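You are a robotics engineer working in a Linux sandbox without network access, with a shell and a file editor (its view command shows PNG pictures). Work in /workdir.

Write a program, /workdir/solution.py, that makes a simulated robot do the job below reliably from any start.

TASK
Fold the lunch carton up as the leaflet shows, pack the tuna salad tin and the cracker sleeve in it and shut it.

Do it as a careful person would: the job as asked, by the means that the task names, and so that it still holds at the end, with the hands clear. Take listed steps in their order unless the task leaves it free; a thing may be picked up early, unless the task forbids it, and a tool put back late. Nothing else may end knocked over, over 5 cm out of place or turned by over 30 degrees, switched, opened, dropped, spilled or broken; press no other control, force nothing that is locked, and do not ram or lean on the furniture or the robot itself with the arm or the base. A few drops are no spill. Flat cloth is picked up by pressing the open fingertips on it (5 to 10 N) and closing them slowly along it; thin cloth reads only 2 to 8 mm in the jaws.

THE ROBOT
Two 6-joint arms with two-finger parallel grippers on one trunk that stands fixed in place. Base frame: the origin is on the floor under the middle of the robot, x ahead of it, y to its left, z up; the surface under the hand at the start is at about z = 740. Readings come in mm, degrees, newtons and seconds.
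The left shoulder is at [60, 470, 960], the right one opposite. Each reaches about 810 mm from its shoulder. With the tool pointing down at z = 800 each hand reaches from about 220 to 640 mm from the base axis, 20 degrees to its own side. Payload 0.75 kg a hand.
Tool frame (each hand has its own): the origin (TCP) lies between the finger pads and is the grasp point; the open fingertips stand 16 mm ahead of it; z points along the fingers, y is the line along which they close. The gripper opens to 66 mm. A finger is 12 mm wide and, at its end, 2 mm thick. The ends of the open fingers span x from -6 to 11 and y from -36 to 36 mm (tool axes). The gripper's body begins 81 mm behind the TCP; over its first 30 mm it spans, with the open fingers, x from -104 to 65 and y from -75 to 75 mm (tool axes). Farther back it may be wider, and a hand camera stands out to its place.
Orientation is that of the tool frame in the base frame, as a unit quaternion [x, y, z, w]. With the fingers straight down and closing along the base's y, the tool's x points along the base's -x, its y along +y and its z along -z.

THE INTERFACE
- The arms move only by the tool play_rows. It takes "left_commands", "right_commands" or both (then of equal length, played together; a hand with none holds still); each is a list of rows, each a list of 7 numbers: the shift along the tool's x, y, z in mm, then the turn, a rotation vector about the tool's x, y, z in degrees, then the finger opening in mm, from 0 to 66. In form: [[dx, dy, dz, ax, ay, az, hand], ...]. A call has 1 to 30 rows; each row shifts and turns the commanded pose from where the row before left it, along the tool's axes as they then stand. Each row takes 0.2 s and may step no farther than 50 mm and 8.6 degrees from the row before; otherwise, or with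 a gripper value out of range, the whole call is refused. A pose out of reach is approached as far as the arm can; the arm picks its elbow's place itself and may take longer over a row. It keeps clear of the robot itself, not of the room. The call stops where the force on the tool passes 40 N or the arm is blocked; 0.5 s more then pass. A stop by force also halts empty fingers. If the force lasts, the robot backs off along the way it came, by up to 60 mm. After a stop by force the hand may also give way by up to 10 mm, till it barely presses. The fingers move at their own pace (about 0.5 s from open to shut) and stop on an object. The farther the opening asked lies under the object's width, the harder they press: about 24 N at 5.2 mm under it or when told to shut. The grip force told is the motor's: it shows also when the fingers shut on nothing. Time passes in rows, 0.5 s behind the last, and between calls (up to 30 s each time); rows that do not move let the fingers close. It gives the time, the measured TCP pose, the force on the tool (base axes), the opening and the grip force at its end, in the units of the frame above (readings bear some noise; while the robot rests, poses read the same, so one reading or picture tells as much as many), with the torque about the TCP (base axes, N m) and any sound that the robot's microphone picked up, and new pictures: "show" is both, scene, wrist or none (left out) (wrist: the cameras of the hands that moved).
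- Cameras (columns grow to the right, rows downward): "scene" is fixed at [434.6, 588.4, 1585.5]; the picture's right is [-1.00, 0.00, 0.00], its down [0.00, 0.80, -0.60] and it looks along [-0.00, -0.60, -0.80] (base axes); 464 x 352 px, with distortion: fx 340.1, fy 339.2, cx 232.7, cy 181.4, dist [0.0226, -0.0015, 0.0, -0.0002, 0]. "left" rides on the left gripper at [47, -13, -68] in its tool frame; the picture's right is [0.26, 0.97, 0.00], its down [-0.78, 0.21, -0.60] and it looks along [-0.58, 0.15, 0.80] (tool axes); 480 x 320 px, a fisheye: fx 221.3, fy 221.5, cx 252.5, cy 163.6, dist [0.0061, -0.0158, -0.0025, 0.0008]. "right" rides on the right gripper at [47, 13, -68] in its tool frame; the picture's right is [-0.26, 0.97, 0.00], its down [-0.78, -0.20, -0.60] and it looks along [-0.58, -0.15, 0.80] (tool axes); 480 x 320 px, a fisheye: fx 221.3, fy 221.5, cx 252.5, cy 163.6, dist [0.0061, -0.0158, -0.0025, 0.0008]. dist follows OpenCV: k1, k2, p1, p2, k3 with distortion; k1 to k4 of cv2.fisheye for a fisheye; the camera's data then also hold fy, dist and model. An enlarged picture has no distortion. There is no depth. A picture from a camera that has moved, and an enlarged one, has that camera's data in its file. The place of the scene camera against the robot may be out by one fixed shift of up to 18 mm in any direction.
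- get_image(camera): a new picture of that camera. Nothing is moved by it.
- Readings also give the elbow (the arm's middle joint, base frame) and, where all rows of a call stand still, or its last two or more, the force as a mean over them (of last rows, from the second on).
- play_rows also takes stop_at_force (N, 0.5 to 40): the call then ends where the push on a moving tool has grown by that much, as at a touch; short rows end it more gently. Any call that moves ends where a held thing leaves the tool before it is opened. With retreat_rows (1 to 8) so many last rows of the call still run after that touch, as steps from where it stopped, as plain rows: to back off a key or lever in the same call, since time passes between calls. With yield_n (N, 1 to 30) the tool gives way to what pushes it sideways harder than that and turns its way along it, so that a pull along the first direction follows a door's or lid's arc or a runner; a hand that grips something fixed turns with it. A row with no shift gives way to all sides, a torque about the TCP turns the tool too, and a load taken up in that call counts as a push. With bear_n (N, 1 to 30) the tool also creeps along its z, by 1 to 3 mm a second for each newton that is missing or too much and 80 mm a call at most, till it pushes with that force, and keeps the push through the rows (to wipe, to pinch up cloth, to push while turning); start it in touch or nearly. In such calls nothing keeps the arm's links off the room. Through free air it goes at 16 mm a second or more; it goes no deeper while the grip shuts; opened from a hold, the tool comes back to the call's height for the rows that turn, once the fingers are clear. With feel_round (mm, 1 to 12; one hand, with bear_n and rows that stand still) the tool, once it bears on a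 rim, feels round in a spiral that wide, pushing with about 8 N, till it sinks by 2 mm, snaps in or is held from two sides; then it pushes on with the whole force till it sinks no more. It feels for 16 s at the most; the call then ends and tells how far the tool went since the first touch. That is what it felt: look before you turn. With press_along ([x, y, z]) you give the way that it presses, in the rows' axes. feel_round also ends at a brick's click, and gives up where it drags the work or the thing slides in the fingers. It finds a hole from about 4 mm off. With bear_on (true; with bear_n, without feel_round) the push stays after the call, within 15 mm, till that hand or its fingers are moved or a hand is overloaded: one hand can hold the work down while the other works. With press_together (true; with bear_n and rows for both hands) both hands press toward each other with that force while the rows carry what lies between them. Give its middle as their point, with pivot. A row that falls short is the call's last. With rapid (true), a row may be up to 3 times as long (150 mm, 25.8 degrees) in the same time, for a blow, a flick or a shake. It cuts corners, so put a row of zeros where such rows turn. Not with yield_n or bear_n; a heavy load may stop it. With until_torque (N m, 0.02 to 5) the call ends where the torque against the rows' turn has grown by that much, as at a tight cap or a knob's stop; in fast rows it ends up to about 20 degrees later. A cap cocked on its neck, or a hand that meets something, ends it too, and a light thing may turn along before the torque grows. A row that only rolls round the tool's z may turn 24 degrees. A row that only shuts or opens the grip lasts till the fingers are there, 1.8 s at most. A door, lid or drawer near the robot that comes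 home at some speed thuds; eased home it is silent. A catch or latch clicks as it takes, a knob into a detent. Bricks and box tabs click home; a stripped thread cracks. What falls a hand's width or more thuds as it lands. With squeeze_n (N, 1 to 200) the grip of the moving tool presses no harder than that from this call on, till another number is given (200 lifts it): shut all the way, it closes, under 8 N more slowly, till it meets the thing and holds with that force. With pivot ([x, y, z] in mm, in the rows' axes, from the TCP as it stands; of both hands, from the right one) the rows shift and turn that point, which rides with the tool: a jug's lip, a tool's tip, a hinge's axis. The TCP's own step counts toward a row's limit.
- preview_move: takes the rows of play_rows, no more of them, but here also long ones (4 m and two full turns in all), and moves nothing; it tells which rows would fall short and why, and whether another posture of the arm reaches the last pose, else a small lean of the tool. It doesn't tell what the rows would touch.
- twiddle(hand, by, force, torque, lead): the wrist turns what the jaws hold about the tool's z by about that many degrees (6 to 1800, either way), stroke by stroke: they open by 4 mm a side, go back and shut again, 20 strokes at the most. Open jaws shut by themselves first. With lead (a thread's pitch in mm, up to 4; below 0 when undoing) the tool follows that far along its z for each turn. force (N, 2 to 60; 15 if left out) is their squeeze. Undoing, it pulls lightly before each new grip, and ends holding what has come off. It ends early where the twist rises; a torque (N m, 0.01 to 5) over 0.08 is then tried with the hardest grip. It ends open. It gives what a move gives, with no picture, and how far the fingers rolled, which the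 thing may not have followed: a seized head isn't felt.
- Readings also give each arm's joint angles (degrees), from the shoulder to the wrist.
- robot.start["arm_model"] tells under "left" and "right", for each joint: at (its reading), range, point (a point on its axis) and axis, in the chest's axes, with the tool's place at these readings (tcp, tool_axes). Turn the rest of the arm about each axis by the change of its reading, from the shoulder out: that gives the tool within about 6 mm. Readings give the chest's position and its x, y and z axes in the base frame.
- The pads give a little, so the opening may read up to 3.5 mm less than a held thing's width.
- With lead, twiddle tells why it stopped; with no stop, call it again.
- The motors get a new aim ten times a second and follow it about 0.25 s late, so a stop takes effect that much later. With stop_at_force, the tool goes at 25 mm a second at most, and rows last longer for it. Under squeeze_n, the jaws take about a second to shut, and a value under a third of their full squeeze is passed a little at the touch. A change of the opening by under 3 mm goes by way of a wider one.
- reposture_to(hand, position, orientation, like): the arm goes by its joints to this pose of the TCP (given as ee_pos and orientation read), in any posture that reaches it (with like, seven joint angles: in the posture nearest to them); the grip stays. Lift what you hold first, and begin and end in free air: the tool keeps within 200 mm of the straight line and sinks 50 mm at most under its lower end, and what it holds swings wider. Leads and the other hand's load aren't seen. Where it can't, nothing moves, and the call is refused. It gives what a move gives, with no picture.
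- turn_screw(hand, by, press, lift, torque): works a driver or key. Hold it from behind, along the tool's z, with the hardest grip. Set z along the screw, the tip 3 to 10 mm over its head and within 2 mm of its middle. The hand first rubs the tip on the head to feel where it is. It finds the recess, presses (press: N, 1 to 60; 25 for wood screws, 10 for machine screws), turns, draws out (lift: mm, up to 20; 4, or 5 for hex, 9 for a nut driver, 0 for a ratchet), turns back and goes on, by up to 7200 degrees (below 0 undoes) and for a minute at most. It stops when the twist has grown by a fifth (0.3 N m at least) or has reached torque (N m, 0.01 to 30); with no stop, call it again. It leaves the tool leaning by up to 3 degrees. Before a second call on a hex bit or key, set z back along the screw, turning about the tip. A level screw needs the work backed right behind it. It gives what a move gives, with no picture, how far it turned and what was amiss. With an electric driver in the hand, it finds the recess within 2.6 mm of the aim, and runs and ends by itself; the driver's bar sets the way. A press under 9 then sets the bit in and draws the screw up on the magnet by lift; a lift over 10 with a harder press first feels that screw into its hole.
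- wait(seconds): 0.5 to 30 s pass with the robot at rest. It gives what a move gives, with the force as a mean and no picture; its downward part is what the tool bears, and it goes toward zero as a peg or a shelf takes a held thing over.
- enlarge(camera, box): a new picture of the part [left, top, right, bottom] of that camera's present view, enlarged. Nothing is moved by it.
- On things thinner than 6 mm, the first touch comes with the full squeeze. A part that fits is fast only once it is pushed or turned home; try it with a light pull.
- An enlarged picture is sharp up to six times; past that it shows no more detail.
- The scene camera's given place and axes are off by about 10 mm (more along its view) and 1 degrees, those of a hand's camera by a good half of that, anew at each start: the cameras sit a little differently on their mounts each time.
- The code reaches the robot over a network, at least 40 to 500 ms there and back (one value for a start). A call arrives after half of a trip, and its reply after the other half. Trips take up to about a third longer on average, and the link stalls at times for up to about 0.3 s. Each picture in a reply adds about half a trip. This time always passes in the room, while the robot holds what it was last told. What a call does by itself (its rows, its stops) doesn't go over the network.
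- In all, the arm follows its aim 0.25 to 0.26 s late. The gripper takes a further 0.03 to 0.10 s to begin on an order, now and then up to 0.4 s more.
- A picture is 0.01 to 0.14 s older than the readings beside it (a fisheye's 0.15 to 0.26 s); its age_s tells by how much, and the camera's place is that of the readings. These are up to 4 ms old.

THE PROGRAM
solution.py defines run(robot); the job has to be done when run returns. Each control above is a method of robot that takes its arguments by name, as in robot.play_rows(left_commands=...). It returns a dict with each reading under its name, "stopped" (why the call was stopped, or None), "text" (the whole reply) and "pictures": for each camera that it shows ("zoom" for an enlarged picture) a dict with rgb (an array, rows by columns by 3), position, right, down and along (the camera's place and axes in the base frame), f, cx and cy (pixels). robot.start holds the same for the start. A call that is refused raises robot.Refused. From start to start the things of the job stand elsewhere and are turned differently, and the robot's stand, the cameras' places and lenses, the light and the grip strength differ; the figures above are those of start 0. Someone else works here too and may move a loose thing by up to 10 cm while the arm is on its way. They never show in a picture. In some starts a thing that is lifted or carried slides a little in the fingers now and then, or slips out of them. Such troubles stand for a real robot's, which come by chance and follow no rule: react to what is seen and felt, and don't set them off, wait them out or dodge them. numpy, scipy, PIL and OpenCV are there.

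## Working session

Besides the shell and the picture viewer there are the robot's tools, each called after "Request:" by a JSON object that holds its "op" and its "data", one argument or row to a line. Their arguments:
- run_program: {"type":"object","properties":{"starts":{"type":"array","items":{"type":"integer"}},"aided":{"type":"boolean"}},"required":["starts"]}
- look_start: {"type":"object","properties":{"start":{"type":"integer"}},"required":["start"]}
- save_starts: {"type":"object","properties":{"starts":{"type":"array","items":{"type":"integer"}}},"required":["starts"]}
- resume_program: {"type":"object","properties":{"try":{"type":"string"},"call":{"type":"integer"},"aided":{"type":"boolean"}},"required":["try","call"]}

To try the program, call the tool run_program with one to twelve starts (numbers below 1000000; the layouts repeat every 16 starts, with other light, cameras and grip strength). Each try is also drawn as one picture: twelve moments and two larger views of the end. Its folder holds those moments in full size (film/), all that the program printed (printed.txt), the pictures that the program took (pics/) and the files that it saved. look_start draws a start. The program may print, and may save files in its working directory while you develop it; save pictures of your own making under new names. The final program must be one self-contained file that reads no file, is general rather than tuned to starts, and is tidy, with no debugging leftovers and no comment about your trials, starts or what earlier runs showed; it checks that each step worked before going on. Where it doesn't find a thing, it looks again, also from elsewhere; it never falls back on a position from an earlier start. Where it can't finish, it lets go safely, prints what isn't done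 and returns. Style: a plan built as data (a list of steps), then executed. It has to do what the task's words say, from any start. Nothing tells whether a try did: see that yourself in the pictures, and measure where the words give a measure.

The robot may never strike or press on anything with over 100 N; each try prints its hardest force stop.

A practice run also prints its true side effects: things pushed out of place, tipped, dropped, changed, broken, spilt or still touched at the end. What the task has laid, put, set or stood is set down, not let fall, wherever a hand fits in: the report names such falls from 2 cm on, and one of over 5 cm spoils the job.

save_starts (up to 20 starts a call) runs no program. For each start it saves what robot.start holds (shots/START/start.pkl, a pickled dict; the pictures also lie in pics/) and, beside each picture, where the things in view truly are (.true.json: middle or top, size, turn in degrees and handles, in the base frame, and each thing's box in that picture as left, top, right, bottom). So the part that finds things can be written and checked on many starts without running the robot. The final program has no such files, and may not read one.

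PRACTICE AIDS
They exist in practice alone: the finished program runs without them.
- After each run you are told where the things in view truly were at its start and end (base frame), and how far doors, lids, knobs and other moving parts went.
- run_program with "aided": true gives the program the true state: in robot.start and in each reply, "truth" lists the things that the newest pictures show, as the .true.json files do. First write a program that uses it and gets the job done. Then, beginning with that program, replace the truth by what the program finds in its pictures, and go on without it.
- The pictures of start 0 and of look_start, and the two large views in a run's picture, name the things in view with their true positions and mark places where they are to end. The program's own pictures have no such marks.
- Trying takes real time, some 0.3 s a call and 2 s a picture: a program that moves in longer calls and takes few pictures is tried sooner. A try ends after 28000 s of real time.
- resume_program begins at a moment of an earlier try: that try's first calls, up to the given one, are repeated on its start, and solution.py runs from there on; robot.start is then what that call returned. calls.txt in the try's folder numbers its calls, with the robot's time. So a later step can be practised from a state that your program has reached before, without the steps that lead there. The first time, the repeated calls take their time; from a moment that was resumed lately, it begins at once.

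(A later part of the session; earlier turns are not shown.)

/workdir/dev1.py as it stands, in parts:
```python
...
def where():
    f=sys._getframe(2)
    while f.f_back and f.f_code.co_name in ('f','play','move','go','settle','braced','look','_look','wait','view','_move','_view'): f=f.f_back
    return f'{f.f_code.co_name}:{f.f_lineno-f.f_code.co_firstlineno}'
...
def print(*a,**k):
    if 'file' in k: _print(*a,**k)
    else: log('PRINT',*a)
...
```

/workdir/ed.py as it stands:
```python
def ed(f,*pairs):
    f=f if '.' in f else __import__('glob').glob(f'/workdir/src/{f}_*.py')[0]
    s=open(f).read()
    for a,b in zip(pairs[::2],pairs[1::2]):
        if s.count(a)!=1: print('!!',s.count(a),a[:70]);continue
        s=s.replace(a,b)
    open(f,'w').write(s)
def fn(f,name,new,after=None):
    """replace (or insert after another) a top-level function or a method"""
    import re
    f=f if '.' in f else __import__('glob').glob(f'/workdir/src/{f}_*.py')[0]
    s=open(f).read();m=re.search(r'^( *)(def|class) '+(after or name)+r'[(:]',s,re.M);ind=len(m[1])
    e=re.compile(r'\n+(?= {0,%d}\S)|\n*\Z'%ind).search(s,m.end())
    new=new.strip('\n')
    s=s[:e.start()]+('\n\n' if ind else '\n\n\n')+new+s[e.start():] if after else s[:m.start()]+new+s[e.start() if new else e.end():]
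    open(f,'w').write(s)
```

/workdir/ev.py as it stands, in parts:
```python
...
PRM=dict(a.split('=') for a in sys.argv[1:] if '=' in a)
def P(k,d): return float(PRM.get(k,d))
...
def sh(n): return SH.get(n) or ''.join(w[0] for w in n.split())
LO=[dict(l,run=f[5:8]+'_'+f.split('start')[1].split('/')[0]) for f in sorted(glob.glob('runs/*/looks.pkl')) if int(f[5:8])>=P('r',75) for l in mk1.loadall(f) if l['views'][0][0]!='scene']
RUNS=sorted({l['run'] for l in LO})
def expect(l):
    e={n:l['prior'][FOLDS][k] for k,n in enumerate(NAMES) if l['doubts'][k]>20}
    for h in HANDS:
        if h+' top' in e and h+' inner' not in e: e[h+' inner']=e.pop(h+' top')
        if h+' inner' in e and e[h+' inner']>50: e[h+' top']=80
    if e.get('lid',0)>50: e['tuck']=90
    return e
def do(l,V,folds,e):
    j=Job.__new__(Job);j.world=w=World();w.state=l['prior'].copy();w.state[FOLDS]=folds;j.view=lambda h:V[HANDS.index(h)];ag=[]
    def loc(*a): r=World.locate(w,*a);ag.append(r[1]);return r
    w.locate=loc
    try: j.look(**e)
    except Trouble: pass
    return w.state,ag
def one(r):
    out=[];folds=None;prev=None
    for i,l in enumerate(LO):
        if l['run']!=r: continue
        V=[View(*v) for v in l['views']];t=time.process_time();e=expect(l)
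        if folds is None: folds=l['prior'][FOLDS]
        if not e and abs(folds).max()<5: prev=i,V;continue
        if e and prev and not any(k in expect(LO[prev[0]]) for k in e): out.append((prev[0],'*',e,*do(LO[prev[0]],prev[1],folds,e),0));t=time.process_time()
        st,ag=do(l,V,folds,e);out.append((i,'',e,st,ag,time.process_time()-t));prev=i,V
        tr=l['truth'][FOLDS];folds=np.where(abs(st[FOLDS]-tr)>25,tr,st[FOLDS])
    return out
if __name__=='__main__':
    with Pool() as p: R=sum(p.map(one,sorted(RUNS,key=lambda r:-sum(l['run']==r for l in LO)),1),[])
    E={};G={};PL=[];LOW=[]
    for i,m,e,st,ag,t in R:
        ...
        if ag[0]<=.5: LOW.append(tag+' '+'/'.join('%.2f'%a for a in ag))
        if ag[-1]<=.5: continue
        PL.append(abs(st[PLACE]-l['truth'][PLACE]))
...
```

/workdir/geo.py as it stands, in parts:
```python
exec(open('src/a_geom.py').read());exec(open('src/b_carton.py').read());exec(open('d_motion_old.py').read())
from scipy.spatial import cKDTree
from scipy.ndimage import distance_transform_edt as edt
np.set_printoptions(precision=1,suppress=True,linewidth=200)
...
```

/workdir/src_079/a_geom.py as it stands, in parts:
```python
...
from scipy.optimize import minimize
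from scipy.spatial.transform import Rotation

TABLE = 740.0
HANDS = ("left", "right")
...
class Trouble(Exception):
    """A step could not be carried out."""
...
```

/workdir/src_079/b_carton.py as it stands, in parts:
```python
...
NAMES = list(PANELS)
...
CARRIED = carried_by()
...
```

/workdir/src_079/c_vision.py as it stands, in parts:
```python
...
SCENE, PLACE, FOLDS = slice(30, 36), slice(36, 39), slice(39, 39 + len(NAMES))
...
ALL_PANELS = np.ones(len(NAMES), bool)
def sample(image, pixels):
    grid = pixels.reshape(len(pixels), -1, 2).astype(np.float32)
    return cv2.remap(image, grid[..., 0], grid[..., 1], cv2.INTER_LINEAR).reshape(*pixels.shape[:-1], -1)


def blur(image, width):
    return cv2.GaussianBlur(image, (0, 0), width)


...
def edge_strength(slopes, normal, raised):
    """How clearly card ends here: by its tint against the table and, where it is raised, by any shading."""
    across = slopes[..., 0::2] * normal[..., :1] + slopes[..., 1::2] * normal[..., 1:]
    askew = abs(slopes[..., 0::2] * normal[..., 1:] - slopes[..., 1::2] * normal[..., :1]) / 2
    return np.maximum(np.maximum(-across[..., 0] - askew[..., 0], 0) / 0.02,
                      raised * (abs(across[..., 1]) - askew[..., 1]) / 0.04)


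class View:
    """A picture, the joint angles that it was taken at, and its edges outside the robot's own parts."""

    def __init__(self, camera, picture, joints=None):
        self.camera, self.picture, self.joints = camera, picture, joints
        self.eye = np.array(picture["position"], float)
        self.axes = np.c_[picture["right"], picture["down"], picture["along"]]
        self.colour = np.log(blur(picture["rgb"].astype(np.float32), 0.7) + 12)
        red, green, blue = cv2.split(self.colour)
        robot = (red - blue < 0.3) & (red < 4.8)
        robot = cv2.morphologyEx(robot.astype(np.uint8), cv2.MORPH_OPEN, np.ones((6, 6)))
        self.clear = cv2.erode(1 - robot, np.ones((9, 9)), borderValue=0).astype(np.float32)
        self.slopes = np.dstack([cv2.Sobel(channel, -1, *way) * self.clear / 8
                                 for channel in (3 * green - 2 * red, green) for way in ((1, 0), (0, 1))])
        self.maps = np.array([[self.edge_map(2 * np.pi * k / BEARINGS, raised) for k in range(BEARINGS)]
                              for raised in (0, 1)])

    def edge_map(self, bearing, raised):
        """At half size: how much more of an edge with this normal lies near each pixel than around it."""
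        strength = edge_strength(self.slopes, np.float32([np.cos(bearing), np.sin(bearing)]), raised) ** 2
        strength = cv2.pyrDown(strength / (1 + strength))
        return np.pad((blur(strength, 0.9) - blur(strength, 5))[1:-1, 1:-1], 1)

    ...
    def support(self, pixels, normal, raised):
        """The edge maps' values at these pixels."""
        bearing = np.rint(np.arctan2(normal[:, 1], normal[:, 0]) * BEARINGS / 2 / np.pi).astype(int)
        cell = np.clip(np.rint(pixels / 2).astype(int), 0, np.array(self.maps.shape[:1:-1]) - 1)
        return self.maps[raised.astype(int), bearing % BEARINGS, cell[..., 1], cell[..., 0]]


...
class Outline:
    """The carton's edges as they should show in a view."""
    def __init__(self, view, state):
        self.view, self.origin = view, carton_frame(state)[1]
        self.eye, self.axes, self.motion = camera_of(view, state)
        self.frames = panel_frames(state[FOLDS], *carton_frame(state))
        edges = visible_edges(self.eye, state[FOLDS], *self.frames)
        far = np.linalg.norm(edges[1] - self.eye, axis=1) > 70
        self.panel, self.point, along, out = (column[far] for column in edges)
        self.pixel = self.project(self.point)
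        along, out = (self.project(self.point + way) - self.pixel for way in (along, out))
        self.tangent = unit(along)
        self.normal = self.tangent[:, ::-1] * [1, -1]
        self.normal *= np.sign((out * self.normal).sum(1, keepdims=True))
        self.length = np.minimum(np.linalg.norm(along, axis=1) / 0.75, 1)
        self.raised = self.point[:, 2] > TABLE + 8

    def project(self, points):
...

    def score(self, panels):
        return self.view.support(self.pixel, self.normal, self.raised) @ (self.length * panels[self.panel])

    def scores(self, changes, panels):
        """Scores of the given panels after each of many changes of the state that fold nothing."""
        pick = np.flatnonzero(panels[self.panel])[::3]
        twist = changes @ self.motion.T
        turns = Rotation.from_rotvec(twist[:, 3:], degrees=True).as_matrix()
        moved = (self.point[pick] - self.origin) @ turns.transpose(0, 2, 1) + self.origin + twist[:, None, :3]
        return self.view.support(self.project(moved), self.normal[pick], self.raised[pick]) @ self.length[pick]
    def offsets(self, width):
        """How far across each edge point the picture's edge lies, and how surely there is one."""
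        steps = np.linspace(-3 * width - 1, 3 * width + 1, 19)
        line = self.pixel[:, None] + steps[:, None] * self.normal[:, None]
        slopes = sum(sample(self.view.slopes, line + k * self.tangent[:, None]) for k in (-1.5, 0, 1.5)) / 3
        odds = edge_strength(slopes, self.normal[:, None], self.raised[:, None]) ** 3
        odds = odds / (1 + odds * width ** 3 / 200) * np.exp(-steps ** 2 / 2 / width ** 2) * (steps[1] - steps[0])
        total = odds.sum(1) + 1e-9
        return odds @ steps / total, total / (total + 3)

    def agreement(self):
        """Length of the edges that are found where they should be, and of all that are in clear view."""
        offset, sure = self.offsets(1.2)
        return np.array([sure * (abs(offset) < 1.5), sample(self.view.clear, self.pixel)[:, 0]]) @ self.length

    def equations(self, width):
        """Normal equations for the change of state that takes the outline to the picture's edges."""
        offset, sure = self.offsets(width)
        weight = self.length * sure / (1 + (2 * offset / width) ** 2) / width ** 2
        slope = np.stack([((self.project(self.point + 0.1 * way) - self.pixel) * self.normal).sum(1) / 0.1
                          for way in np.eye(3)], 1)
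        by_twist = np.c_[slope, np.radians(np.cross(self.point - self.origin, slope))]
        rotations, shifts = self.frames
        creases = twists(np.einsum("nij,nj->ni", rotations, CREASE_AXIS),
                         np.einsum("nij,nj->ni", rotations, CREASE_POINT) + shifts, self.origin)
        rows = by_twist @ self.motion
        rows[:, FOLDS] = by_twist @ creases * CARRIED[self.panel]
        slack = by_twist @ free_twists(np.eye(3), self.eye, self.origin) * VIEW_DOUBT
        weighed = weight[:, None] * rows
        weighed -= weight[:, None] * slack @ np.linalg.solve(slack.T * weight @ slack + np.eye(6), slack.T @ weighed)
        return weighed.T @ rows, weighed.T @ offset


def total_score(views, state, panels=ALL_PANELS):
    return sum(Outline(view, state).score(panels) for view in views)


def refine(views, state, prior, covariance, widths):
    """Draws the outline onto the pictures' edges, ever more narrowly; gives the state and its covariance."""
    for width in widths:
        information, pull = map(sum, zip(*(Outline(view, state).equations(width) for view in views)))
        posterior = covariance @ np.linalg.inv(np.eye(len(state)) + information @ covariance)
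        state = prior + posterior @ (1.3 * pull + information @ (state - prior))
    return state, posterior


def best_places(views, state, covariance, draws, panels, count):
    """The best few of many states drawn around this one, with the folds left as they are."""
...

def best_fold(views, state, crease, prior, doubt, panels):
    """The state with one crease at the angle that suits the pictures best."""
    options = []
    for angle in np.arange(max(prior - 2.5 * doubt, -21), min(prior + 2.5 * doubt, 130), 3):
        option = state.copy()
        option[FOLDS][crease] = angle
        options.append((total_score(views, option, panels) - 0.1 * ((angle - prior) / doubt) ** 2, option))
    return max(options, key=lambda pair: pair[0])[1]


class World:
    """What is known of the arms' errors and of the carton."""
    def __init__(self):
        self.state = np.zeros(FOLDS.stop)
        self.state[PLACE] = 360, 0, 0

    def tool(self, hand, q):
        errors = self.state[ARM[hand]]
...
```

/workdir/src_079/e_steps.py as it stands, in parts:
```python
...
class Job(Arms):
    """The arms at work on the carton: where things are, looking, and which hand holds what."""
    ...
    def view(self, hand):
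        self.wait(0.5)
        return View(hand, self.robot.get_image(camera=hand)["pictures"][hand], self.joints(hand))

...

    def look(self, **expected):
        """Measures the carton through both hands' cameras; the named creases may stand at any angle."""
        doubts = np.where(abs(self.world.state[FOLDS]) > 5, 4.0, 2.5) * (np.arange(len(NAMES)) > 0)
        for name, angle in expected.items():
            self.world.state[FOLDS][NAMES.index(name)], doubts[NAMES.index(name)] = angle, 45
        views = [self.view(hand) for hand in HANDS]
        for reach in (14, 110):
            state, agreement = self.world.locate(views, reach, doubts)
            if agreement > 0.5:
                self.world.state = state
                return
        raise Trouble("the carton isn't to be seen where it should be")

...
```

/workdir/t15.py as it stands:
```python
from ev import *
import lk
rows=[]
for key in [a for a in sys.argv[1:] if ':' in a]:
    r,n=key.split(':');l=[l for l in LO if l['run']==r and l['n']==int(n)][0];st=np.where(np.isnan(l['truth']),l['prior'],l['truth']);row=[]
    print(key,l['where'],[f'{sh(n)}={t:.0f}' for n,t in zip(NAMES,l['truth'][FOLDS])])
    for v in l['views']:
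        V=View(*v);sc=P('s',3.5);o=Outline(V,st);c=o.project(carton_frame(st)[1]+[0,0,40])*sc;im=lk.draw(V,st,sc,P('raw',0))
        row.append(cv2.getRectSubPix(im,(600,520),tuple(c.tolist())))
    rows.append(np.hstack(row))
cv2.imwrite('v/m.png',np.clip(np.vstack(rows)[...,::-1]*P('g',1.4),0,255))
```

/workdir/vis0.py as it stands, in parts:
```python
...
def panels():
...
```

View /workdir/v/m.png

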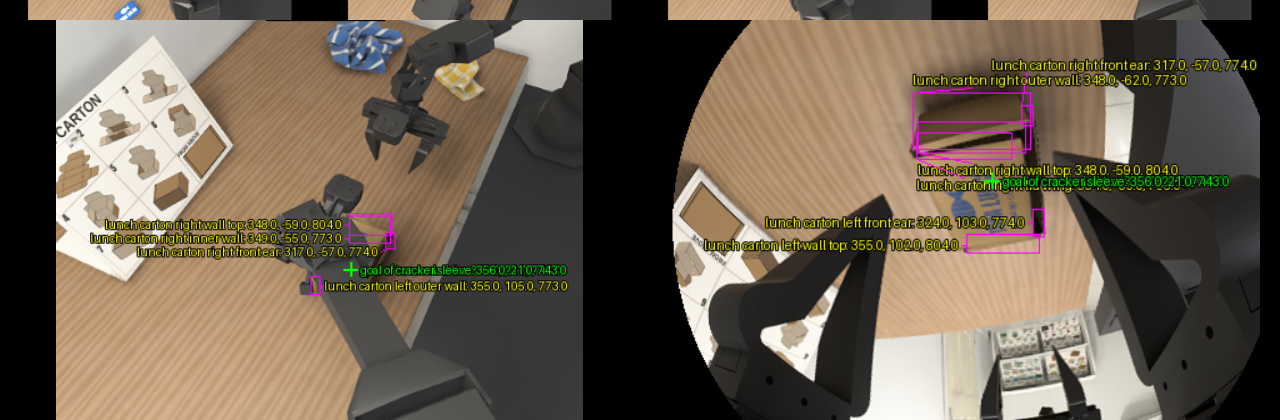

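```bash
cd /workdir && python3 - <<'E'
from ed import *
fn('c','score','''
    def score(self, panels):
        """How well the picture bears out these panels' edges; edges that cover each other count once."""
        pick = panels[self.panel]
        pixel, normal, tangent = self.pixel[pick], self.normal[pick], self.tangent[pick]
        across, along = (way @ pixel.T - (way * pixel).sum(1)[:, None] for way in (normal, tangent))
        crowd = ((abs(across) < P('a',2.5)) * np.maximum(8 - abs(along), 0) * (abs(tangent @ tangent.T) > 0.9)) @ self.spacing[pick] / 64
        return self.view.support(pixel, normal, self.raised[pick]) @ (self.length[pick] / np.maximum(crowd*P('d',1), 1))
''')
ed('c','self.length = np.minimum(np.linalg.norm(along, axis=1) / 0.75, 1)','self.spacing = 4 * np.linalg.norm(along, axis=1)\n        self.length = np.minimum(self.spacing / 3, 1)',
'(blur(strength, 0.9) - blur(strength, 5))[1:-1, 1:-1]',"(blur(strength, 0.9) - blur(strength, 5) - P('c',.05) * self.clear[::2, ::2])[1:-1, 1:-1]",
'''        self.state[PLACE] = 360, 0, 0
''','''        self.state[PLACE] = 360, 0, 0
        self.ranges = np.zeros((len(NAMES), 2))
''')
fn('c','best_fold','''
def best_fold(views, state, crease, low, high, panels):
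    """The state with one crease at the angle between low and high that suits the pictures best."""
    options = np.tile(state, (int((high - low) / 3) + 2, 1))
    options[1:, FOLDS.start + crease] = np.linspace(low, high, len(options) - 1)
    return max(options, key=lambda option: total_score(views, option, panels))
''')
fn('c','locate','''
    def locate(self, views, reach, expected):
        """Finds the carton within reach mm, with each crease in its range but for those that were just folded.

        Gives the state, the creases' ranges from now on, and how well the pictures agree.
        """
        loose, ranges = np.isin(NAMES, list(expected)), self.ranges.copy()

        def belief():
            return (np.r_[self.state[:FOLDS.start], ranges.mean(1)],
                    np.diag(np.r_[np.zeros(PLACE.start), reach / np.array([2, 2, 5]), np.ptp(ranges, 1) / P('q',5)] ** 2))

        firm = CARRIED @ loose == 0
        starts = best_places(views, self.state, belief()[1], max(1200, int(5 * reach ** 2)), firm, 3)
        fits = [refine(views, start, *belief(), (3, 2, 1.5), firm)[0] for start in [self.state] + starts]
        state = max(fits, key=lambda fit: total_score(views, fit, firm))
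        for name, limits in expected.items():
            state[FOLDS][NAMES.index(name)] = np.mean(limits)
        for rep in range(int(P('n',1))):
          for crease, name in enumerate(NAMES):
            limits = expected.get(name, ranges[crease])
            loose[crease] = False
            if np.ptp(limits) > 12:
                state = best_fold(views, state, crease, *((-21, 126) if name in expected else limits), CARRIED @ loose == 0)
            angle = state[FOLDS][crease]
            if name in expected:
                ranges[crease] = limits if limits[0] <= angle <= limits[1] else (angle - 8, angle + 8)
        state = refine(views, state, *belief(), (3, 2, 2, 1.5, 1.2, 1.2))[0]
        return state, ranges, self.agreement(views, state)
''')
ed('c','def refine(views, state, prior, covariance, widths):','def refine(views, state, prior, covariance, widths, panels=ALL_PANELS):','.equations(width) for','.equations(width, panels) for',
'def equations(self, width):','def equations(self, width, panels):','weight = self.length * sure /','weight = panels[self.panel] * self.length * sure /')
fn('e','look','''
    def look(self, **expected):
        """Measures the carton through both hands' cameras, given the ranges hoped for of freshly folded creases."""
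        views = [self.view(hand) for hand in HANDS]
        for reach in (14, 110):
            state, ranges, agreement = self.world.locate(views, reach, expected)
            if agreement > 0.5:
                self.world.state, self.world.ranges = state, ranges
                return
        raise Trouble("the carton isn't to be seen where it should be")
''')
ed('c','self.ranges = np.zeros((len(NAMES), 2))','self.ranges = np.array([(0, 0)] + (len(NAMES) - 1) * [(-3.0, 3.0)])')
fn('ev.py','expect','''
def expect(l):
    s=l['step'];h='left' if 'left' in s else 'right';lo=(l['doubts']>20).any()
    if 'latch' in s and 'carry' in l['where']: return {h+' outer':(89,91),h+' top':(88,96),h+' inner':(84,92),h+' front ear':(88,90),h+' back ear':(88,90)}
    if not lo: return {}
    if 'front wall' in s: return {'front':(16,45)} if 'raise_front' in l['where'] else {'front':(81,94),'left front ear':(-16,-4),'right front ear':(-16,-4)}
    if 'back wall' in s: return {'back':(70,95),'left back ear':(-16,-4),'right back ear':(-16,-4)}
    if 'front ear' in s: return {h+' front ear':(75,112)}
    if 'back ear' in s: return {h+' back ear':(52,92)}
    if 'side wall' in s: return {h+' outer':(25,55)}
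    if 'inner wall' in s: return {h+' outer':(82,96),h+' top':(73,85),h+' inner':(85,115)}
    if 'wing' in s: return {h+' wing':(86,102)}
    if 'tuck' in s: return {'tuck':(35,65)}
    return {'lid':(84,98),'tuck':(84,94)}
''')
fn('ev.py','do','''
def do(l,V,fr,e):
    j=Job.__new__(Job);j.world=w=World();w.state=l['prior'].copy();w.state[FOLDS],w.ranges=fr[0],fr[1].copy();j.view=lambda h:V[HANDS.index(h)];ag=[]
    def loc(*a): r=World.locate(w,*a);ag.append(r[2]);return (*r[:2],r[2]+.1)
    w.locate=loc
    try: j.look(**e)
    except Trouble: pass
    return w.state,ag,w.ranges
''')
fn('ev.py','one','''
def one(r):
    out=[];fr=None;prev=None
    for i,l in enumerate(LO):
        if l['run']!=r: continue
        V=[View(*v) for v in l['views']];t=time.process_time();e=expect(l)
        if fr is None: fr=l['prior'][FOLDS],l['prior'][FOLDS][:,None]+World().ranges*np.where(l['prior'][FOLDS]>20,3,1)[:,None]
        if not e and abs(fr[0]).max()<5: prev=i,V;continue
        if e and prev and not any(k in expect(LO[prev[0]]) for k in e) and 'latch' not in l['step']: out.append((prev[0],'*',e,*do(LO[prev[0]],prev[1],fr,e)[:2],0));t=time.process_time()
        st,ag,rg=do(l,V,fr,e);out.append((i,'',e,st,ag,time.process_time()-t));prev=i,V
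        tr=l['truth'][FOLDS];b=abs(st[FOLDS]-tr)>25;rg[b]=tr[b,None]+[-7,7];fr=np.where(b,tr,st[FOLDS]),rg
    return out
''')
ed('ev.py','if ag[-1]<=.5: continue','if ag[-1]<=.4: continue')
E
time python3 ev.py
```

```text
L front 23 0.9/2 bad 0
L front ear 45 1.6/32 bad 4 79_4:255* rfe=21(-12) 79_9:246* rfe=39(-10) 78_0:250* rfe=28(-11) 79_3:224* rfe=17(-11)
L back 10 0.3/1 bad 0
L back ear 36 5.4/10 bad 0
L outer 25 3.2/23 bad 8 79_4:348 lo=97(90) 79_9:308* lo=63(41) 79_9:316 lo=62(41) 79_9:337* lo=64(40) 79_9:345 lo=62(40)
L inner 31 39.7/163 bad 16 79_4:317* li=82(2) 79_4:348 li=115(179) 79_9:308* li=81(2) 79_9:316 li=182(2) 79_9:337* li=82(2)
L wing 12 1.6/4 bad 0
L tuck 14 7.1/40 bad 7 79_4:618* T=87(49) 79_4:637 T=89(104) 79_4:658* T=92(104) 79_9:666* T=87(48) 76_0:622* T=89(49)
L lid 9 1.4/30 bad 3 79_4:637 L=90(61) 79_4:645 L=92(61) 79_4:658* L=72(61)
F back 157 0.3/1 bad 2 75_0:363 B=82(91) 75_0:375 B=82(91)
F lid 202 0.4/1 bad 0
F front ear 388 0.7/5 bad 0
F back ear 315 1.0/11 bad 2 78_0:326 rbe=93(70) 76_0:439 lbe=68(89)
F outer 305 0.3/2 bad 4 79_9:337 lo=61(40) 79_9:365 lo=61(40) 78_9:192 lo=-0(12) 77_0:615 ro=92(1)
F wing 410 0.4/2 bad 0
F inner 231 0.7/5 bad 1 77_0:624 ri=86(2)
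F front 161 1.1/3 bad 4 79_4:406 F=95(87) 79_9:474 F=95(87) 78_9:192 F=88(78) 78_3:122 F=8(0)
F tuck 127 0.4/3 bad 1 79_4:658 T=88(104)
low 79_9:356 0.49 79_9:452 0.48 78_0:326 0.44 78_4:206 0.10/0.21 78_9:181 0.12/0.18 78_9:192 0.40 75_0:310 0.38/0.37 75_0:351 0.44 75_0:363 0.47 75_0:375 0.48
place [[0.4, 0.5, 0.2], [4.3, 3.2, 1.5]] time 1.1
real	3m26.133s
user	5m14.587s
sys	1m23.942s
```

```bash
cd /workdir && python3 - <<'E'
from ed import *
ed('ev.py',"    E={};G={}","    __import__('pickle').dump({(LO[i]['run'],LO[i]['n'],m):st for i,m,e,st,ag,t in R},open('ev.pkl','wb'))\n    E={};G={}",
"RUNS=sorted({l['run'] for l in LO})","RUNS=sorted({l['run'] for l in LO if l['run'] not in('077_0','078_4','078_9')});RUNS=PRM['runs'].split(',') if 'runs' in PRM else RUNS")
ed('t15.py',";row=[]",";row=[]\n    if P('est',0): st=__import__('pickle').load(open('ev.pkl','rb'))[r,int(n),'']","zip(NAMES,l['truth'][FOLDS])])","zip(NAMES,st[FOLDS])],st[PLACE]-l['truth'][PLACE])","0,255))","0,255).astype(np.uint8))","print(key,l['where'],[","print(key,l['where'],*[")
E
python3 ev.py runs=079_4,079_9 >/dev/null; python3 t15.py est=1 079_4:348 079_4:637
```

```text
079_4:348 carry_out:5 f=0 F=87 B=91 L=-1 T=1 lfe=94 lbe=76 lo=97 lt=80 li=34 lw=0 rfe=94 rbe=74 ro=1 rt=0 ri=0 rw=0 [ 0.01042262 -0.75108265 -0.04972463]
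079_4:637 carry_out:5 f=0 F=88 B=88 L=90 T=89 lfe=89 lbe=89 lo=90 lt=92 li=88 lw=95 rfe=89 rbe=89 ro=89 rt=92 ri=88 rw=95 [-0.31979311  0.05572109 -0.12121236]
```

View /workdir/v/m.png

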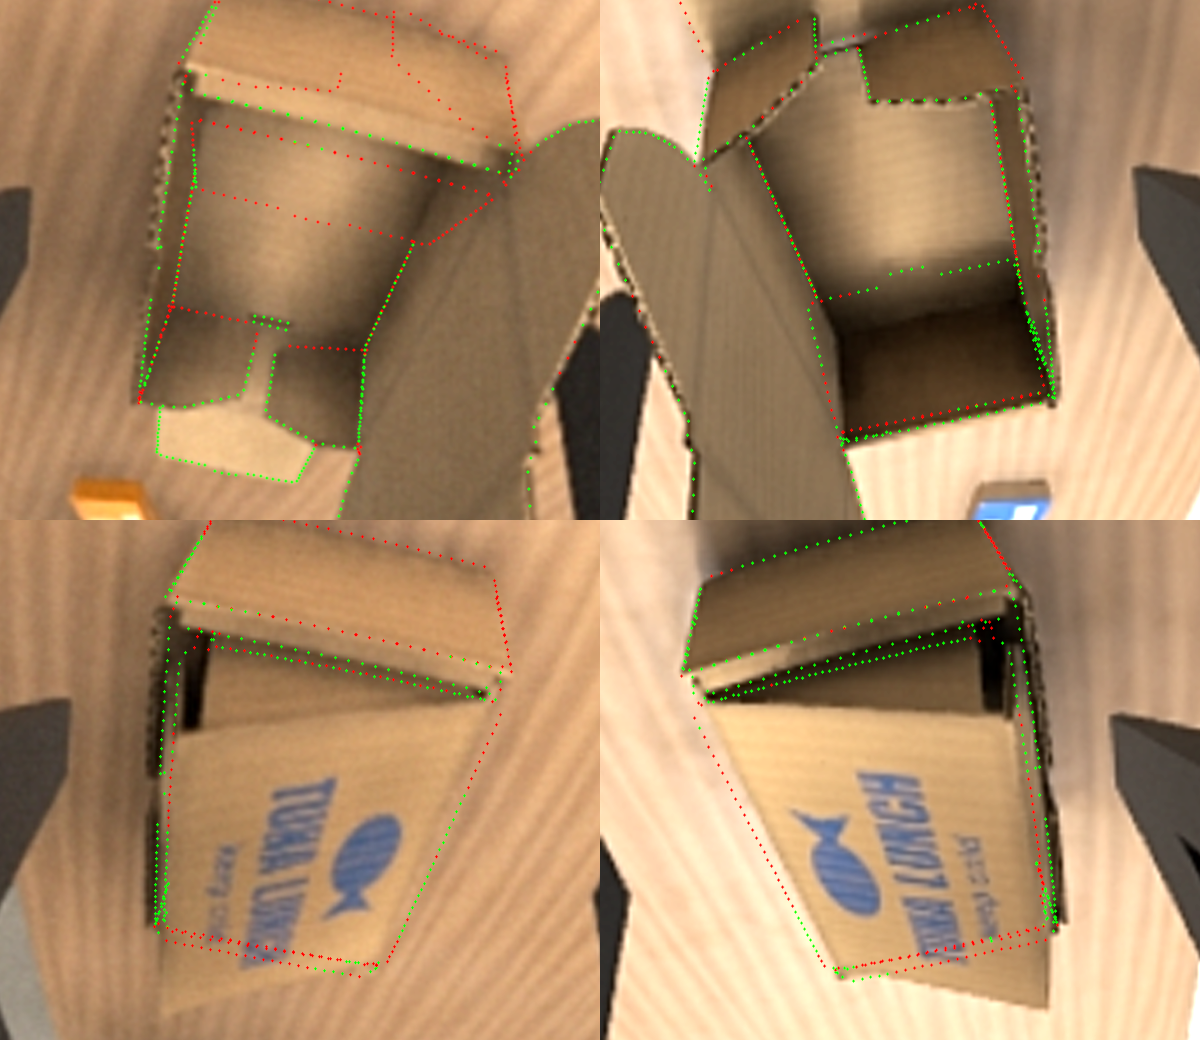

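```bash
cd /workdir && cat > fc.py <<'E'
"""focused scan cases: fc.py build ; then import and call test(support)"""
from ev import *
import pickle
ANG=np.arange(-21,127,3.)
def pack(o,panels):
    p=panels[o.panel];pixel,normal,tangent=o.pixel[p],o.normal[p],o.tangent[p]
    across,along=(w@pixel.T-(w*pixel).sum(1)[:,None] for w in(normal,tangent))
    crowd=((abs(across)<2.5)*np.maximum(8-abs(along),0)*(abs(tangent@tangent.T)>.9))@o.spacing[p]/64
    return np.c_[pixel,normal,o.raised[p],o.spacing[p],crowd].astype(np.float32)
def build(c):
    i,name=c;l=LO[i];V=[View(*v) for v in l['views']];tr=l['truth'];st=np.where(np.isnan(tr),l['prior'],tr);k=NAMES.index(name)
    if np.isnan(tr[FOLDS][2]) and st[FOLDS][2]>50: st=best_fold(V,st,2,70,95,ALL_PANELS)
    st=refine(V,st,st,np.diag(np.r_[np.zeros(36),1.5,1.5,.5,0,np.where(np.isnan(tr[FOLDS][1:]),2,.3)]**2),(3,2,1.5))[0]
    if World().agreement(V,st)<.42 or np.isnan(tr[FOLDS][k]): return None
    panels=ALL_PANELS.copy()
    if name=='lid': panels[4]=False
    if 'outer' in name and st[FOLDS][k+1]>20: panels[k+2]=False
    out=[]
    for v in V:
        rows=[]
        for j,a in enumerate(ANG): s=st.copy();s[FOLDS][k]=a;r=pack(Outline(v,s),panels);rows.append(np.c_[r,np.full(len(r),j,np.float32)])
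        r=np.vstack(rows);u,inv=np.unique(r[:,:5],axis=0,return_inverse=True);out.append((u,inv.ravel().astype(np.int32),r[:,5:].astype(np.float16)))
    return i,name,tr[FOLDS][k],out
if __name__=='__main__':
    C=set()
    for i,l in enumerate(LO):
        if 'latch' in l['step']: continue
        for n in expect(l):
            if 'top' in n or n=='tuck' and 'shut' in l['step'] or 'ear' in n and 'wall' in l['step']: continue
            C|={(i,n)}|({(i-1,n)} if LO[i-1]['run']==l['run'] else set())
    with Pool() as p: R=[r for r in p.map(build,sorted(C),1) if r]
    pickle.dump(R,open('fc.pkl','wb'));print(len(R))
else:
    CASES=pickle.load(open('fc.pkl','rb'))
    def _t(c):
        i,name,tr,out=CASES[c];tot=0
        for v,(u,inv,r) in zip(LO[i]['views'],out):
            V=View(*v);r=r.astype(float);w=np.minimum(r[:,0]/3,1)/np.maximum(r[:,1],1);j=r[:,2].astype(int)
            tot=tot+np.array([np.bincount(j,w*s[inv],len(ANG)) for s in FN(V,u[:,:2],u[:,2:4],u[:,4])])
        return tot
    def test(fn,names,k=6):
        global FN;FN=fn
        with Pool() as p: R=p.map(_t,range(len(CASES)),1)
        for m,nm in enumerate(names):
            bad=[];mg=[]
            for (i,name,tr,_),t in zip(CASES,R):
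                near=abs(ANG-tr)<(20 if name[-3:] in('ear','ner') else 7);d=t[m][near].max()-t[m][~near].max();mg.append(d)
                if d<0: bad.append(f"{LO[i]['run'][1:]}:{LO[i]['n']} {sh(name)}={ANG[t[m].argmax()]:.0f}({tr:.0f})")
            print(nm,'bad',len(bad),np.percentile(mg,[0,5,15,50]).round(1),*bad[:k])
        return R
E
python3 fc.py; cat > t17.py <<'E'
from fc import *
def crisp(V,px,n,raised,sk,tau,tt,side=1):
    t=n[:,::-1]*[1,-1];steps=np.array([-4,4,-1.5,-.5,.5,1.5]);line=px[:,None]+steps[:,None]*n[:,None]
    S=sum(sample(V.slopes,line+k*t[:,None]) for k in(-3,-1,1,3))/4
    ac=S[...,0::2]*n[:,None,:1]+S[...,1::2]*n[:,None,1:];ak=abs(S[...,0::2]*n[:,None,1:]-S[...,1::2]*n[:,None,:1])
    a=ac[:,2:]-side*ac[:,:2].mean(1,keepdims=True);ak=ak[:,2:]*sk
    s=np.maximum(np.maximum(-a[...,0]-ak[...,0]/sk/2,0)/tt,raised[:,None]*(np.minimum(abs(a[...,1]),abs(ac[:,2:,1]))-ak[...,1])/tau).max(1)**2
    return s/(1+s)
OPTS=[(sk,tau,tt) for sk in(1,3) for tau in(.02,.04) for tt in(.03,.06)]
def f(V,px,n,raised):
    cl=sample(V.clear,px)[:,0];b=V.support(px,n,raised);o=[b,b-.05*cl,b-.1*cl]
    for p in OPTS: s=crisp(V,px,n,raised,*p);o+=[s-c*cl for c in(.3,.45)]
    return o
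test(f,['m05','m10','m15']+[(*p,c) for p in OPTS for c in(.3,.45)],3)
E
time python3 t17.py
```

```text
144
m05 bad 4 [-6.   0.8  2.4  5.6] 78_0:250 rfe=27(-11) 78_0:442 lo=18(49) 79_3:224 rfe=21(-11)
m10 bad 6 [-6.3  0.4  2.4  6.5] 75_0:351 li=72(100) 78_0:250 rfe=27(-11) 78_0:442 lo=18(49)
m15 bad 8 [-6.6 -0.4  2.2  6.3] 75_0:351 li=72(100) 78_0:250 rfe=27(-11) 78_0:442 lo=18(49)
(1, 0.02, 0.03, 0.3) bad 3 [-10.6   2.4   5.2  11. ] 78_0:379 lo=18(50) 78_0:421 lo=30(50) 78_0:442 lo=21(49)
(1, 0.02, 0.03, 0.45) bad 2 [-10.8   2.4   5.3  11.3] 78_0:379 lo=18(50) 78_0:442 lo=21(49)
(1, 0.02, 0.06, 0.3) bad 8 [-9.6 -0.1  4.6 11.9] 78_0:101 F=9(-0) 78_0:114 F=9(0) 78_0:379 lo=18(50)
(1, 0.02, 0.06, 0.45) bad 12 [-9.9 -0.9  4.4 11.8] 78_0:101 F=9(-0) 78_0:114 F=9(0) 78_0:379 lo=18(50)
(1, 0.04, 0.03, 0.3) bad 4 [-12.8   2.4   5.   11.7] 78_0:379 lo=18(50) 78_0:413 lo=27(50) 78_0:421 lo=27(50)
(1, 0.04, 0.03, 0.45) bad 4 [-12.7   1.8   5.2  11.4] 78_0:379 lo=18(50) 78_0:413 lo=33(50) 78_0:421 lo=30(50)
(1, 0.04, 0.06, 0.3) bad 7 [-11.    0.7   4.6  11.4] 78_0:349 lo=15(50) 78_0:357 lo=15(50) 78_0:379 lo=18(50)
(1, 0.04, 0.06, 0.45) bad 6 [-10.7   1.1   4.   10.6] 78_0:379 lo=18(50) 78_0:421 lo=27(50) 78_0:442 lo=21(49)
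(3, 0.02, 0.03, 0.3) bad 3 [-11.4   2.6   5.4  10.9] 78_0:379 lo=18(50) 78_0:421 lo=30(50) 78_0:442 lo=21(49)
(3, 0.02, 0.03, 0.45) bad 3 [-11.6   2.5   5.4  10.9] 78_0:379 lo=18(50) 78_0:421 lo=30(50) 78_0:442 lo=21(49)
(3, 0.02, 0.06, 0.3) bad 5 [-10.2   1.5   4.7  12.2] 78_0:379 lo=18(50) 78_0:442 lo=21(49) 78_3:122 F=9(0)
(3, 0.02, 0.06, 0.45) bad 6 [-10.4   0.6   4.4  11.8] 78_0:379 lo=18(50) 78_0:442 lo=21(49) 78_3:122 F=9(0)
(3, 0.04, 0.03, 0.3) bad 4 [-13.5   1.5   4.6  10.7] 78_0:379 lo=18(50) 78_0:413 lo=27(50) 78_0:421 lo=27(50)
(3, 0.04, 0.03, 0.45) bad 4 [-13.5   1.    4.5  10.5] 78_0:379 lo=18(50) 78_0:413 lo=33(50) 78_0:421 lo=27(50)
(3, 0.04, 0.06, 0.3) bad 7 [-11.7   0.9   4.7  10.5] 78_0:349 lo=15(50) 78_0:357 lo=15(50) 78_0:379 lo=18(50)
(3, 0.04, 0.06, 0.45) bad 5 [-11.6   0.6   3.8   9.3] 78_0:379 lo=18(50) 78_0:413 lo=27(50) 78_0:421 lo=27(50)
real	0m14.179s
user	0m26.147s
sys	0m1.173s
```

```bash
cd /workdir && cat > t17.py <<'E'
from fc import *
def f(V,px,n,raised):
    cl=sample(V.clear,px)[:,0];o=[];t=n[:,::-1]*[1,-1];line=px[:,None]+np.array([-1.5,-.5,.5,1.5])[:,None]*n[:,None]
    for hp in HP:
        sl=V.slopes
        if hp: sl=np.clip(sl-hp[1]*blur(sl,hp[0]),np.minimum(sl,0),np.maximum(sl,0))
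        if hp and hp[2]: sl[...,:2]=V.slopes[...,:2]
        S=sum(sample(sl,line+k*t[:,None]) for k in(-3,-1,1,3))/4
        ac=S[...,0::2]*n[:,None,:1]+S[...,1::2]*n[:,None,1:];ak=abs(S[...,0::2]*n[:,None,1:]-S[...,1::2]*n[:,None,:1])
        for sk,tau,tt in OPTS:
            s=np.maximum(np.maximum(-ac[...,0]-ak[...,0]/2,0)/tt,raised[:,None]*(abs(ac[...,1])-sk*ak[...,1])/tau).max(1)**2;o.append(s/(1+s)-.4*cl)
    return o
HP=[0,(3,1,0),(3,1,1),(3,1.5,1)];OPTS=[(.5,.04,.02),(1.5,.025,.025),(1.5,.015,.025)]
test(f,[(h,*p) for h in HP for p in OPTS],0)
E
time python3 t17.py
```

```text
(0, 0.5, 0.04, 0.02) bad 4 [-11.3   1.1   4.   10.5]
(0, 1.5, 0.025, 0.025) bad 3 [-10.5   1.5   4.4  10.7]
(0, 1.5, 0.015, 0.025) bad 4 [-10.6   1.4   3.6  11.1]
((3, 1, 0), 0.5, 0.04, 0.02) bad 3 [-10.5   1.9   5.1  10.7]
((3, 1, 0), 1.5, 0.025, 0.025) bad 3 [-8.6  3.1  5.7 11.7]
((3, 1, 0), 1.5, 0.015, 0.025) bad 4 [-7.   2.4  4.8 12.5]
((3, 1, 1), 0.5, 0.04, 0.02) bad 6 [-10.5   1.4   3.8  10.1]
((3, 1, 1), 1.5, 0.025, 0.025) bad 4 [-8.8  2.2  4.4 10.9]
((3, 1, 1), 1.5, 0.015, 0.025) bad 3 [-7.   1.9  4.2 11.2]
((3, 1.5, 1), 0.5, 0.04, 0.02) bad 6 [-12.8   1.    3.1   9. ]
((3, 1.5, 1), 1.5, 0.025, 0.025) bad 5 [-11.1   2.    4.2  10. ]
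((3, 1.5, 1), 1.5, 0.015, 0.025) bad 4 [-8.2  1.9  4.2 10.7]
real	0m17.548s
user	0m31.478s
sys	0m2.605s
```

```bash
cd /workdir && python3 - <<'E'
from ed import *
ed('c','''normal[..., :1]) / 2
    return np.maximum(np.maximum(-across[..., 0] - askew[..., 0], 0) / 0.02,
                      raised * (abs(across[..., 1]) - askew[..., 1]) / 0.04)''','''normal[..., :1])
    return np.maximum(np.maximum(-across[..., 0] - 0.5 * askew[..., 0], 0) / P('tt',0.015),
                      raised * (abs(across[..., 1]) - P('sk',1) * askew[..., 1]) / P('tau',0.02))''',
'''        self.slopes = np.dstack([cv2.Sobel(channel, -1, *way) * self.clear / 8
                                 for channel in (3 * green - 2 * red, green) for way in ((1, 0), (0, 1))])
''','''        slopes = np.dstack([cv2.Sobel(channel, -1, *way) * self.clear / 8
                            for channel in (3 * green - 2 * red, green) for way in ((1, 0), (0, 1))])
        self.slopes = np.clip(slopes - blur(slopes, 3), np.minimum(slopes, 0), np.maximum(slopes, 0))
''',"and its edges outside the robot's own parts","and its crisp edges outside the robot's own parts"," - P('c',.05) * self.clear[::2, ::2]","",
'''        line = self.pixel[:, None] + steps[:, None] * self.normal[:, None]
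        slopes = sum(sample(self.view.slopes, line + k * self.tangent[:, None]) for k in (-1.5, 0, 1.5)) / 3
        odds = edge_strength(slopes, self.normal[:, None], self.raised[:, None]) ** 3
''','''        odds = self.strengths(steps) ** 3
''',"sample(self.view.clear, self.pixel)[:, 0]])","self.clear])",
"        self.raised = self.point[:, 2] > TABLE + 8\n","        self.raised, self.clear = self.point[:, 2] > TABLE + 8, sample(view.clear, self.pixel)[:, 0]\n")
fn('c','score','''
    def strengths(self, steps):
        """How strong an edge the picture shows so many pixels across each edge point."""
        line = self.pixel[:, None] + steps[:, None] * self.normal[:, None]
        slopes = sum(sample(self.view.slopes, line + k * self.tangent[:, None]) for k in (-3, -1, 1, 3)) / 4
        return edge_strength(slopes, self.normal[:, None], self.raised[:, None])

    def score(self, panels):
        """How well the picture bears out these panels' edges; edges that cover each other count once."""
        across, along = (abs(way @ self.pixel.T - (way * self.pixel).sum(1)[:, None])
                         for way in (self.normal, self.tangent))
        one, other = np.nonzero((across < 2.5) & (along < 8) & (abs(self.tangent @ self.tangent.T) > 0.9))
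        crowd = np.bincount(one, (8 - along[one, other]) * self.spacing[other] / 64)
        odds = self.strengths(np.linspace(-1.5, 1.5, 4)).max(1) ** 2
        return (odds / (P('o',1.5) + odds) - 0.4 * self.clear) @ (panels[self.panel] * self.length / np.maximum(crowd, 1))
''')
ed('c','''        across, along = (abs(way @ self.pixel.T - (way * self.pixel).sum(1)[:, None])
                         for way in (self.normal, self.tangent))
        one, other = np.nonzero((across < 2.5) & (along < 8) & (abs(self.tangent @ self.tangent.T) > 0.9))
        crowd = np.bincount(one, (8 - along[one, other]) * self.spacing[other] / 64)
''','''        other = cKDTree(self.pixel).query(self.pixel, min(12, len(self.pixel)))[1]
        across, along, alike = (abs(np.einsum("nki,ni->nk", vectors, way)) for vectors, way in (
            (self.pixel[other] - self.pixel[:, None], self.normal),
            (self.pixel[other] - self.pixel[:, None], self.tangent), (self.tangent[other], self.tangent)))
        crowd = ((across < 2.5) * (alike > 0.9) * np.maximum(8 - along, 0) * self.spacing[other]).sum(1) / 64
''')
ed('a','from scipy.spatial.transform','from scipy.spatial import cKDTree\nfrom scipy.spatial.transform')
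fn('c','best_fold','''
def best_folds(views, state, searches):
    """The state with one crease after the other at the angle in its range that suits the pictures best."""
    for crease, (low, high) in searches:
        options = np.tile(state, (int((high - low) / 3) + 2, 1))
        options[1:, FOLDS.start + crease] = np.linspace(low, high, len(options) - 1)
        state = max(options, key=lambda option: total_score(views, option))
    return state
''')
fn('c','locate','''
    def locate(self, views, reach, expected):
        """Finds the carton within reach mm. Its creases stay in their ranges, but for those that were just worked
        on and are expected in new ones. Gives the state, the ranges from now on, and how well the pictures agree.
        """
        worked, ranges = [NAMES.index(name) for name in expected], self.ranges.copy()
        hoped, firm = np.reshape(list(expected.values()), (-1, 2)), ~CARRIED[:, worked].any(1)

        def belief():
            doubts = np.r_[np.zeros(PLACE.start), reach / 2, reach / 2, reach / 5, np.ptp(ranges, 1) / P('q',6)]
            return np.r_[self.state[:FOLDS.start], ranges.mean(1)], np.diag(doubts ** 2)

        def partly_folded(share):
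            start = state.copy()
            start[FOLDS][worked] += share * (hoped.mean(1) - start[FOLDS][worked])
            return best_folds(views, start, [(crease, (-21, 120)) for crease in worked])

        starts = best_places(views, self.state, belief()[1], max(1200, int(5 * reach ** 2)), firm, 3)
        fits = [refine(views, start, *belief(), (3, 2, 1.5), firm)[0] for start in [self.state] + starts]
        state = max(fits, key=lambda fit: total_score(views, fit, firm))
        state = best_folds(views, state, [(k, ranges[k]) for k in np.flatnonzero(firm & (np.ptp(ranges, 1) > 15))])
        state = max(map(partly_folded, (1, 0.5, 0)[:2 * len(worked) - 1]), key=lambda fit: total_score(views, fit))
        for crease, (low, high) in zip(worked, hoped):
            angle = state[FOLDS][crease]
            ranges[crease] = (low, high) if low - 5 < angle < high + 5 else (angle - 10, angle + 10)
        state = refine(views, state, *belief(), (3, 2, 2, 1.5, 1.2, 1.2))[0]
        return state, ranges, self.agreement(views, state)
''')
ed('ev.py',"    try: j.look(**e)\n","""    for n in list(e):
        if np.ptp(e[n])<11 and 'latch' in l['step']: w.ranges[NAMES.index(n)]=e[n];w.state[FOLDS][NAMES.index(n)]=np.mean(e.pop(n))
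    try: j.look(**e)
""","h+' top':(73,85)","h+' top':(68,92)","'tuck':(84,94)","'tuck':(80,100)")
E
time python3 ev.py
```

```text
L front 17 1.0/5 bad 1 78_3:122* F=8(0)
L front ear 37 1.5/9 bad 1 79_3:224* rfe=17(-11)
L back 4 0.2/1 bad 0
L back ear 24 1.5/19 bad 2 79_9:169* lbe=-21(0) 78_0:146* lbe=-21(0)
L outer 25 0.9/6 bad 1 75_0:310 lo=51(28)
L inner 27 1.3/32 bad 3 79_9:474 ri=150(179) 76_0:427 ri=147(179) 75_0:310 li=156(2)
L wing 12 1.5/4 bad 0
L tuck 12 1.5/3 bad 0
L lid 7 1.4/4 bad 0
F back 147 0.2/1 bad 0
F lid 196 0.5/1 bad 0
F front ear 363 0.6/3 bad 1 78_0:390 lfe=115(90)
F back ear 294 1.1/10 bad 6 78_0:453 rbe=92(70) 76_0:427 lbe=69(89) 76_0:439 lbe=69(89) 76_0:444 lbe=69(89) 76_0:535 lbe=70(91)
F outer 270 0.3/2 bad 0
F wing 396 0.4/2 bad 0
F inner 211 0.8/5 bad 0
F front 149 0.9/2 bad 1 78_3:122 F=8(0)
F tuck 126 0.3/3 bad 0
low 78_0:326 0.43 75_0:310 0.49 75_0:351 0.48
place [[0.3, 0.5, 0.2], [1.8, 2.8, 0.8]] time 1.1
real	3m19.138s
user	6m29.022s
sys	0m0.427s
```

```bash
cd /workdir && cat > t18.py <<'E'
from ev import *
import pickle
S=pickle.load(open('ev.pkl','rb'))
def one(i):
    l=LO[i];st=S[l['run'],l['n'],''];V=[View(*v) for v in l['views']];rg=np.random.default_rng(i);w=World();w.state=st.copy();w.ranges=w.ranges+st[FOLDS][:,None]
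    d=rg.uniform(15,100);a=rg.uniform(0,7);w.state[PLACE]+=d*np.cos(a),d*np.sin(a),rg.uniform(-1,1)*d/6;o=[d,w.agreement(V,st)]
    for reach in(14,110):
        t=time.process_time();s,_,ag=w.locate(V,reach,{});o+=[np.linalg.norm(s[PLACE]-st[PLACE]),ag]
    return o+[time.process_time()-t]
with Pool() as p: R=np.array(p.map(one,[i for i,l in enumerate(LO) if (l['run'],l['n'],'') in S][::4]))
np.set_printoptions(precision=2,suppress=True,linewidth=200)
print('true',np.sort(R[:,1])[:8],np.median(R[:,1]));print('narrow wrong ag',np.sort(R[R[:,2]>5,3])[::-1][:10]);print('wide wrong',(R[:,4]>5).sum(),len(R),R[R[:,4]>5][:,[0,1,4,5]],'t',R[:,6].mean())
E
python3 t18.py; cat t10.py | head -30
```

```text
true [0.54 0.54 0.56 0.57 0.57 0.59 0.59 0.59] 0.6736510032721718
narrow wrong ag [0.5  0.44 0.39 0.35 0.34 0.27 0.27 0.25 0.25 0.24]
wide wrong 0 41 [] t 3.4260566752682933
for f in 'a_geom b_carton c_vision'.split(): exec(open(f'src/{f}.py').read())
import pickle,time,glob,sys
from tools import loadpic
np.set_printoptions(precision=2,suppress=True,linewidth=200)
CAL=eval(open('cal.txt').read());TR={0:(382.03,-1.41,-1.85),1:(363.54,50.75,6.75),7:(327.68,25.75,4.95)}
for st in (0,1,7):
    D,T,am=pickle.load(open(f'runs/011_start{st}/calib.pkl','rb'));t0=time.time()
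    sc=View('scene',loadpic(sorted(glob.glob(f'runs/011_start{st}/pics/*zoom.png'))[0][:-4]))
    V=[View(h,r3['pictures'][h],joints_of(r2,h)) for h,_,_,r,r2,r3 in D];t1=time.time()
    w=World();w.state,ag=w.locate([sc],130,np.zeros(len(NAMES)));print(w.state[PLACE]-TR[st],ag);t2=time.time()
    ok=w.calibrate([sc]+V);print(len(ok),w.state[PLACE]-TR[st],w.state[SCENE],t1-t0,t2-t1,time.time()-t2)
    for h in HANDS: print(w.state[ARM[h]]);print(np.array(CAL[st,h]))
    print(np.array([w.agreement([v],w.state) for v in V]))
```

```bash
cd /workdir && sed -i -E "s/P\('[a-z]+',([0-9.]+)\)/\1/g; s/ - 1 \* askew/ - askew/" src/c_vision.py && sed -i 's/w.state,ag=w.locate(\[sc\],130,np.zeros(len(NAMES)))/w.ranges*=0;w.state,_,ag=w.locate([sc],130,{})/; s/    for h in HANDS: print.*/    for h in HANDS: print(w.state[ARM[h]]-np.array(CAL[st,h])[:15])/' t10.py && python3 t10.py; ls t*.py; grep -n "locate" t1[1-3].py | cut -c1-200
```

```text
[-9.87  7.59 -0.42] 0.500871480826785
51 [-5.1  -1.42 -0.15] [ -6.06 -11.67   6.3    0.06  -0.57   0.27] 3.480377197265625 1.7359747886657715 14.497604608535767
[-0.24 -0.13  0.13 -0.04  0.03  0.03  0.02 -0.34 -0.06 -0.06  0.   -0.09 -2.7  -0.41 -0.71]
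[-0.08 -0.01 -0.02  0.01 -0.05  0.03  0.13 -0.19  0.33 -0.05  0.06  0.01 -6.25 -1.67  0.22]
[0.93 0.91 0.9  0.88 0.92 0.94 0.94 0.97 0.95 0.94 0.93 0.93 0.94 0.94 0.95 0.94 0.94 0.97 0.96 0.95 0.93 0.91 0.93 0.95 0.99 0.86 0.8  0.88 0.82 0.88 0.85 0.81 0.84 0.79 0.84 0.81 0.82 0.81 0.84
 0.87 0.83 0.78 0.94 0.87 0.95 0.93 0.94 0.78 0.95 0.94]
[ 4.58 18.26 -1.05] 0.42270588715171
50 [-1.45 -2.02  0.07] [ -5.26 -12.65   9.16  -0.21  -0.68   1.09] 4.036719799041748 1.7795779705047607 14.972862482070923
[-0.01 -0.04  0.11 -0.01  0.01 -0.02  0.15 -0.06  0.34 -0.02 -0.01 -0.05 -1.08 -1.97  0.09]
[ 0.05 -0.   -0.03 -0.04 -0.02  0.06  0.11  0.06  0.55 -0.   -0.03 -0.02 -1.22 -2.62  0.18]
[0.95 0.92 0.89 0.94 0.9  0.96 0.92 0.95 1.   0.96 0.96 0.96 0.96 0.96 0.97 0.97 0.96 0.96 0.97 0.97 0.92 0.92 0.94 0.89 0.77 0.95 0.87 0.9  0.92 0.93 0.92 0.93 0.85 0.87 0.94 0.89 0.83 0.88 0.83
 0.91 0.89 0.91 0.93 0.91 0.93 0.93 0.25 0.82 0.98 0.96]
[ 6.48 -9.83  0.45] 0.4878551570216307
50 [ 5.59 -3.05 -0.32] [-3.25 10.98  1.91 -0.21 -0.78 -0.5 ] 3.103536605834961 1.8818490505218506 17.00887966156006
[-0.25  0.25 -0.33 -0.04  0.02  0.18 -0.29  0.12  1.54  0.06  0.   -0.11  5.77 -0.42  1.32]
[-0.35 -0.04 -0.03 -0.   -0.03 -0.04 -0.05 -0.06  0.57 -0.   -0.01  0.04  2.13 -1.8  -0.09]
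[0.92 0.81 0.88 0.83 0.88 0.94 0.94 0.96 0.96 0.92 0.93 0.96 0.97 0.95 0.92 0.92 0.94 0.95 0.41 0.77 0.92 0.84 0.95 0.79 1.   0.9  0.73 0.83 0.8  0.91 0.87 0.81 0.71 0.85 0.87 0.83 0.73 0.75 0.79
 0.84 0.8  0.77 0.94 0.89 0.92 0.92 0.07 0.84 1.   0.87]
t1.py
t10.py
t11.py
t12.py
t13.py
t14.py
t15.py
t16.py
t17.py
t18.py
t2.py
t3.py
t4.py
t5.py
t6.py
t7.py
t8.py
t9.py
tools.py
```

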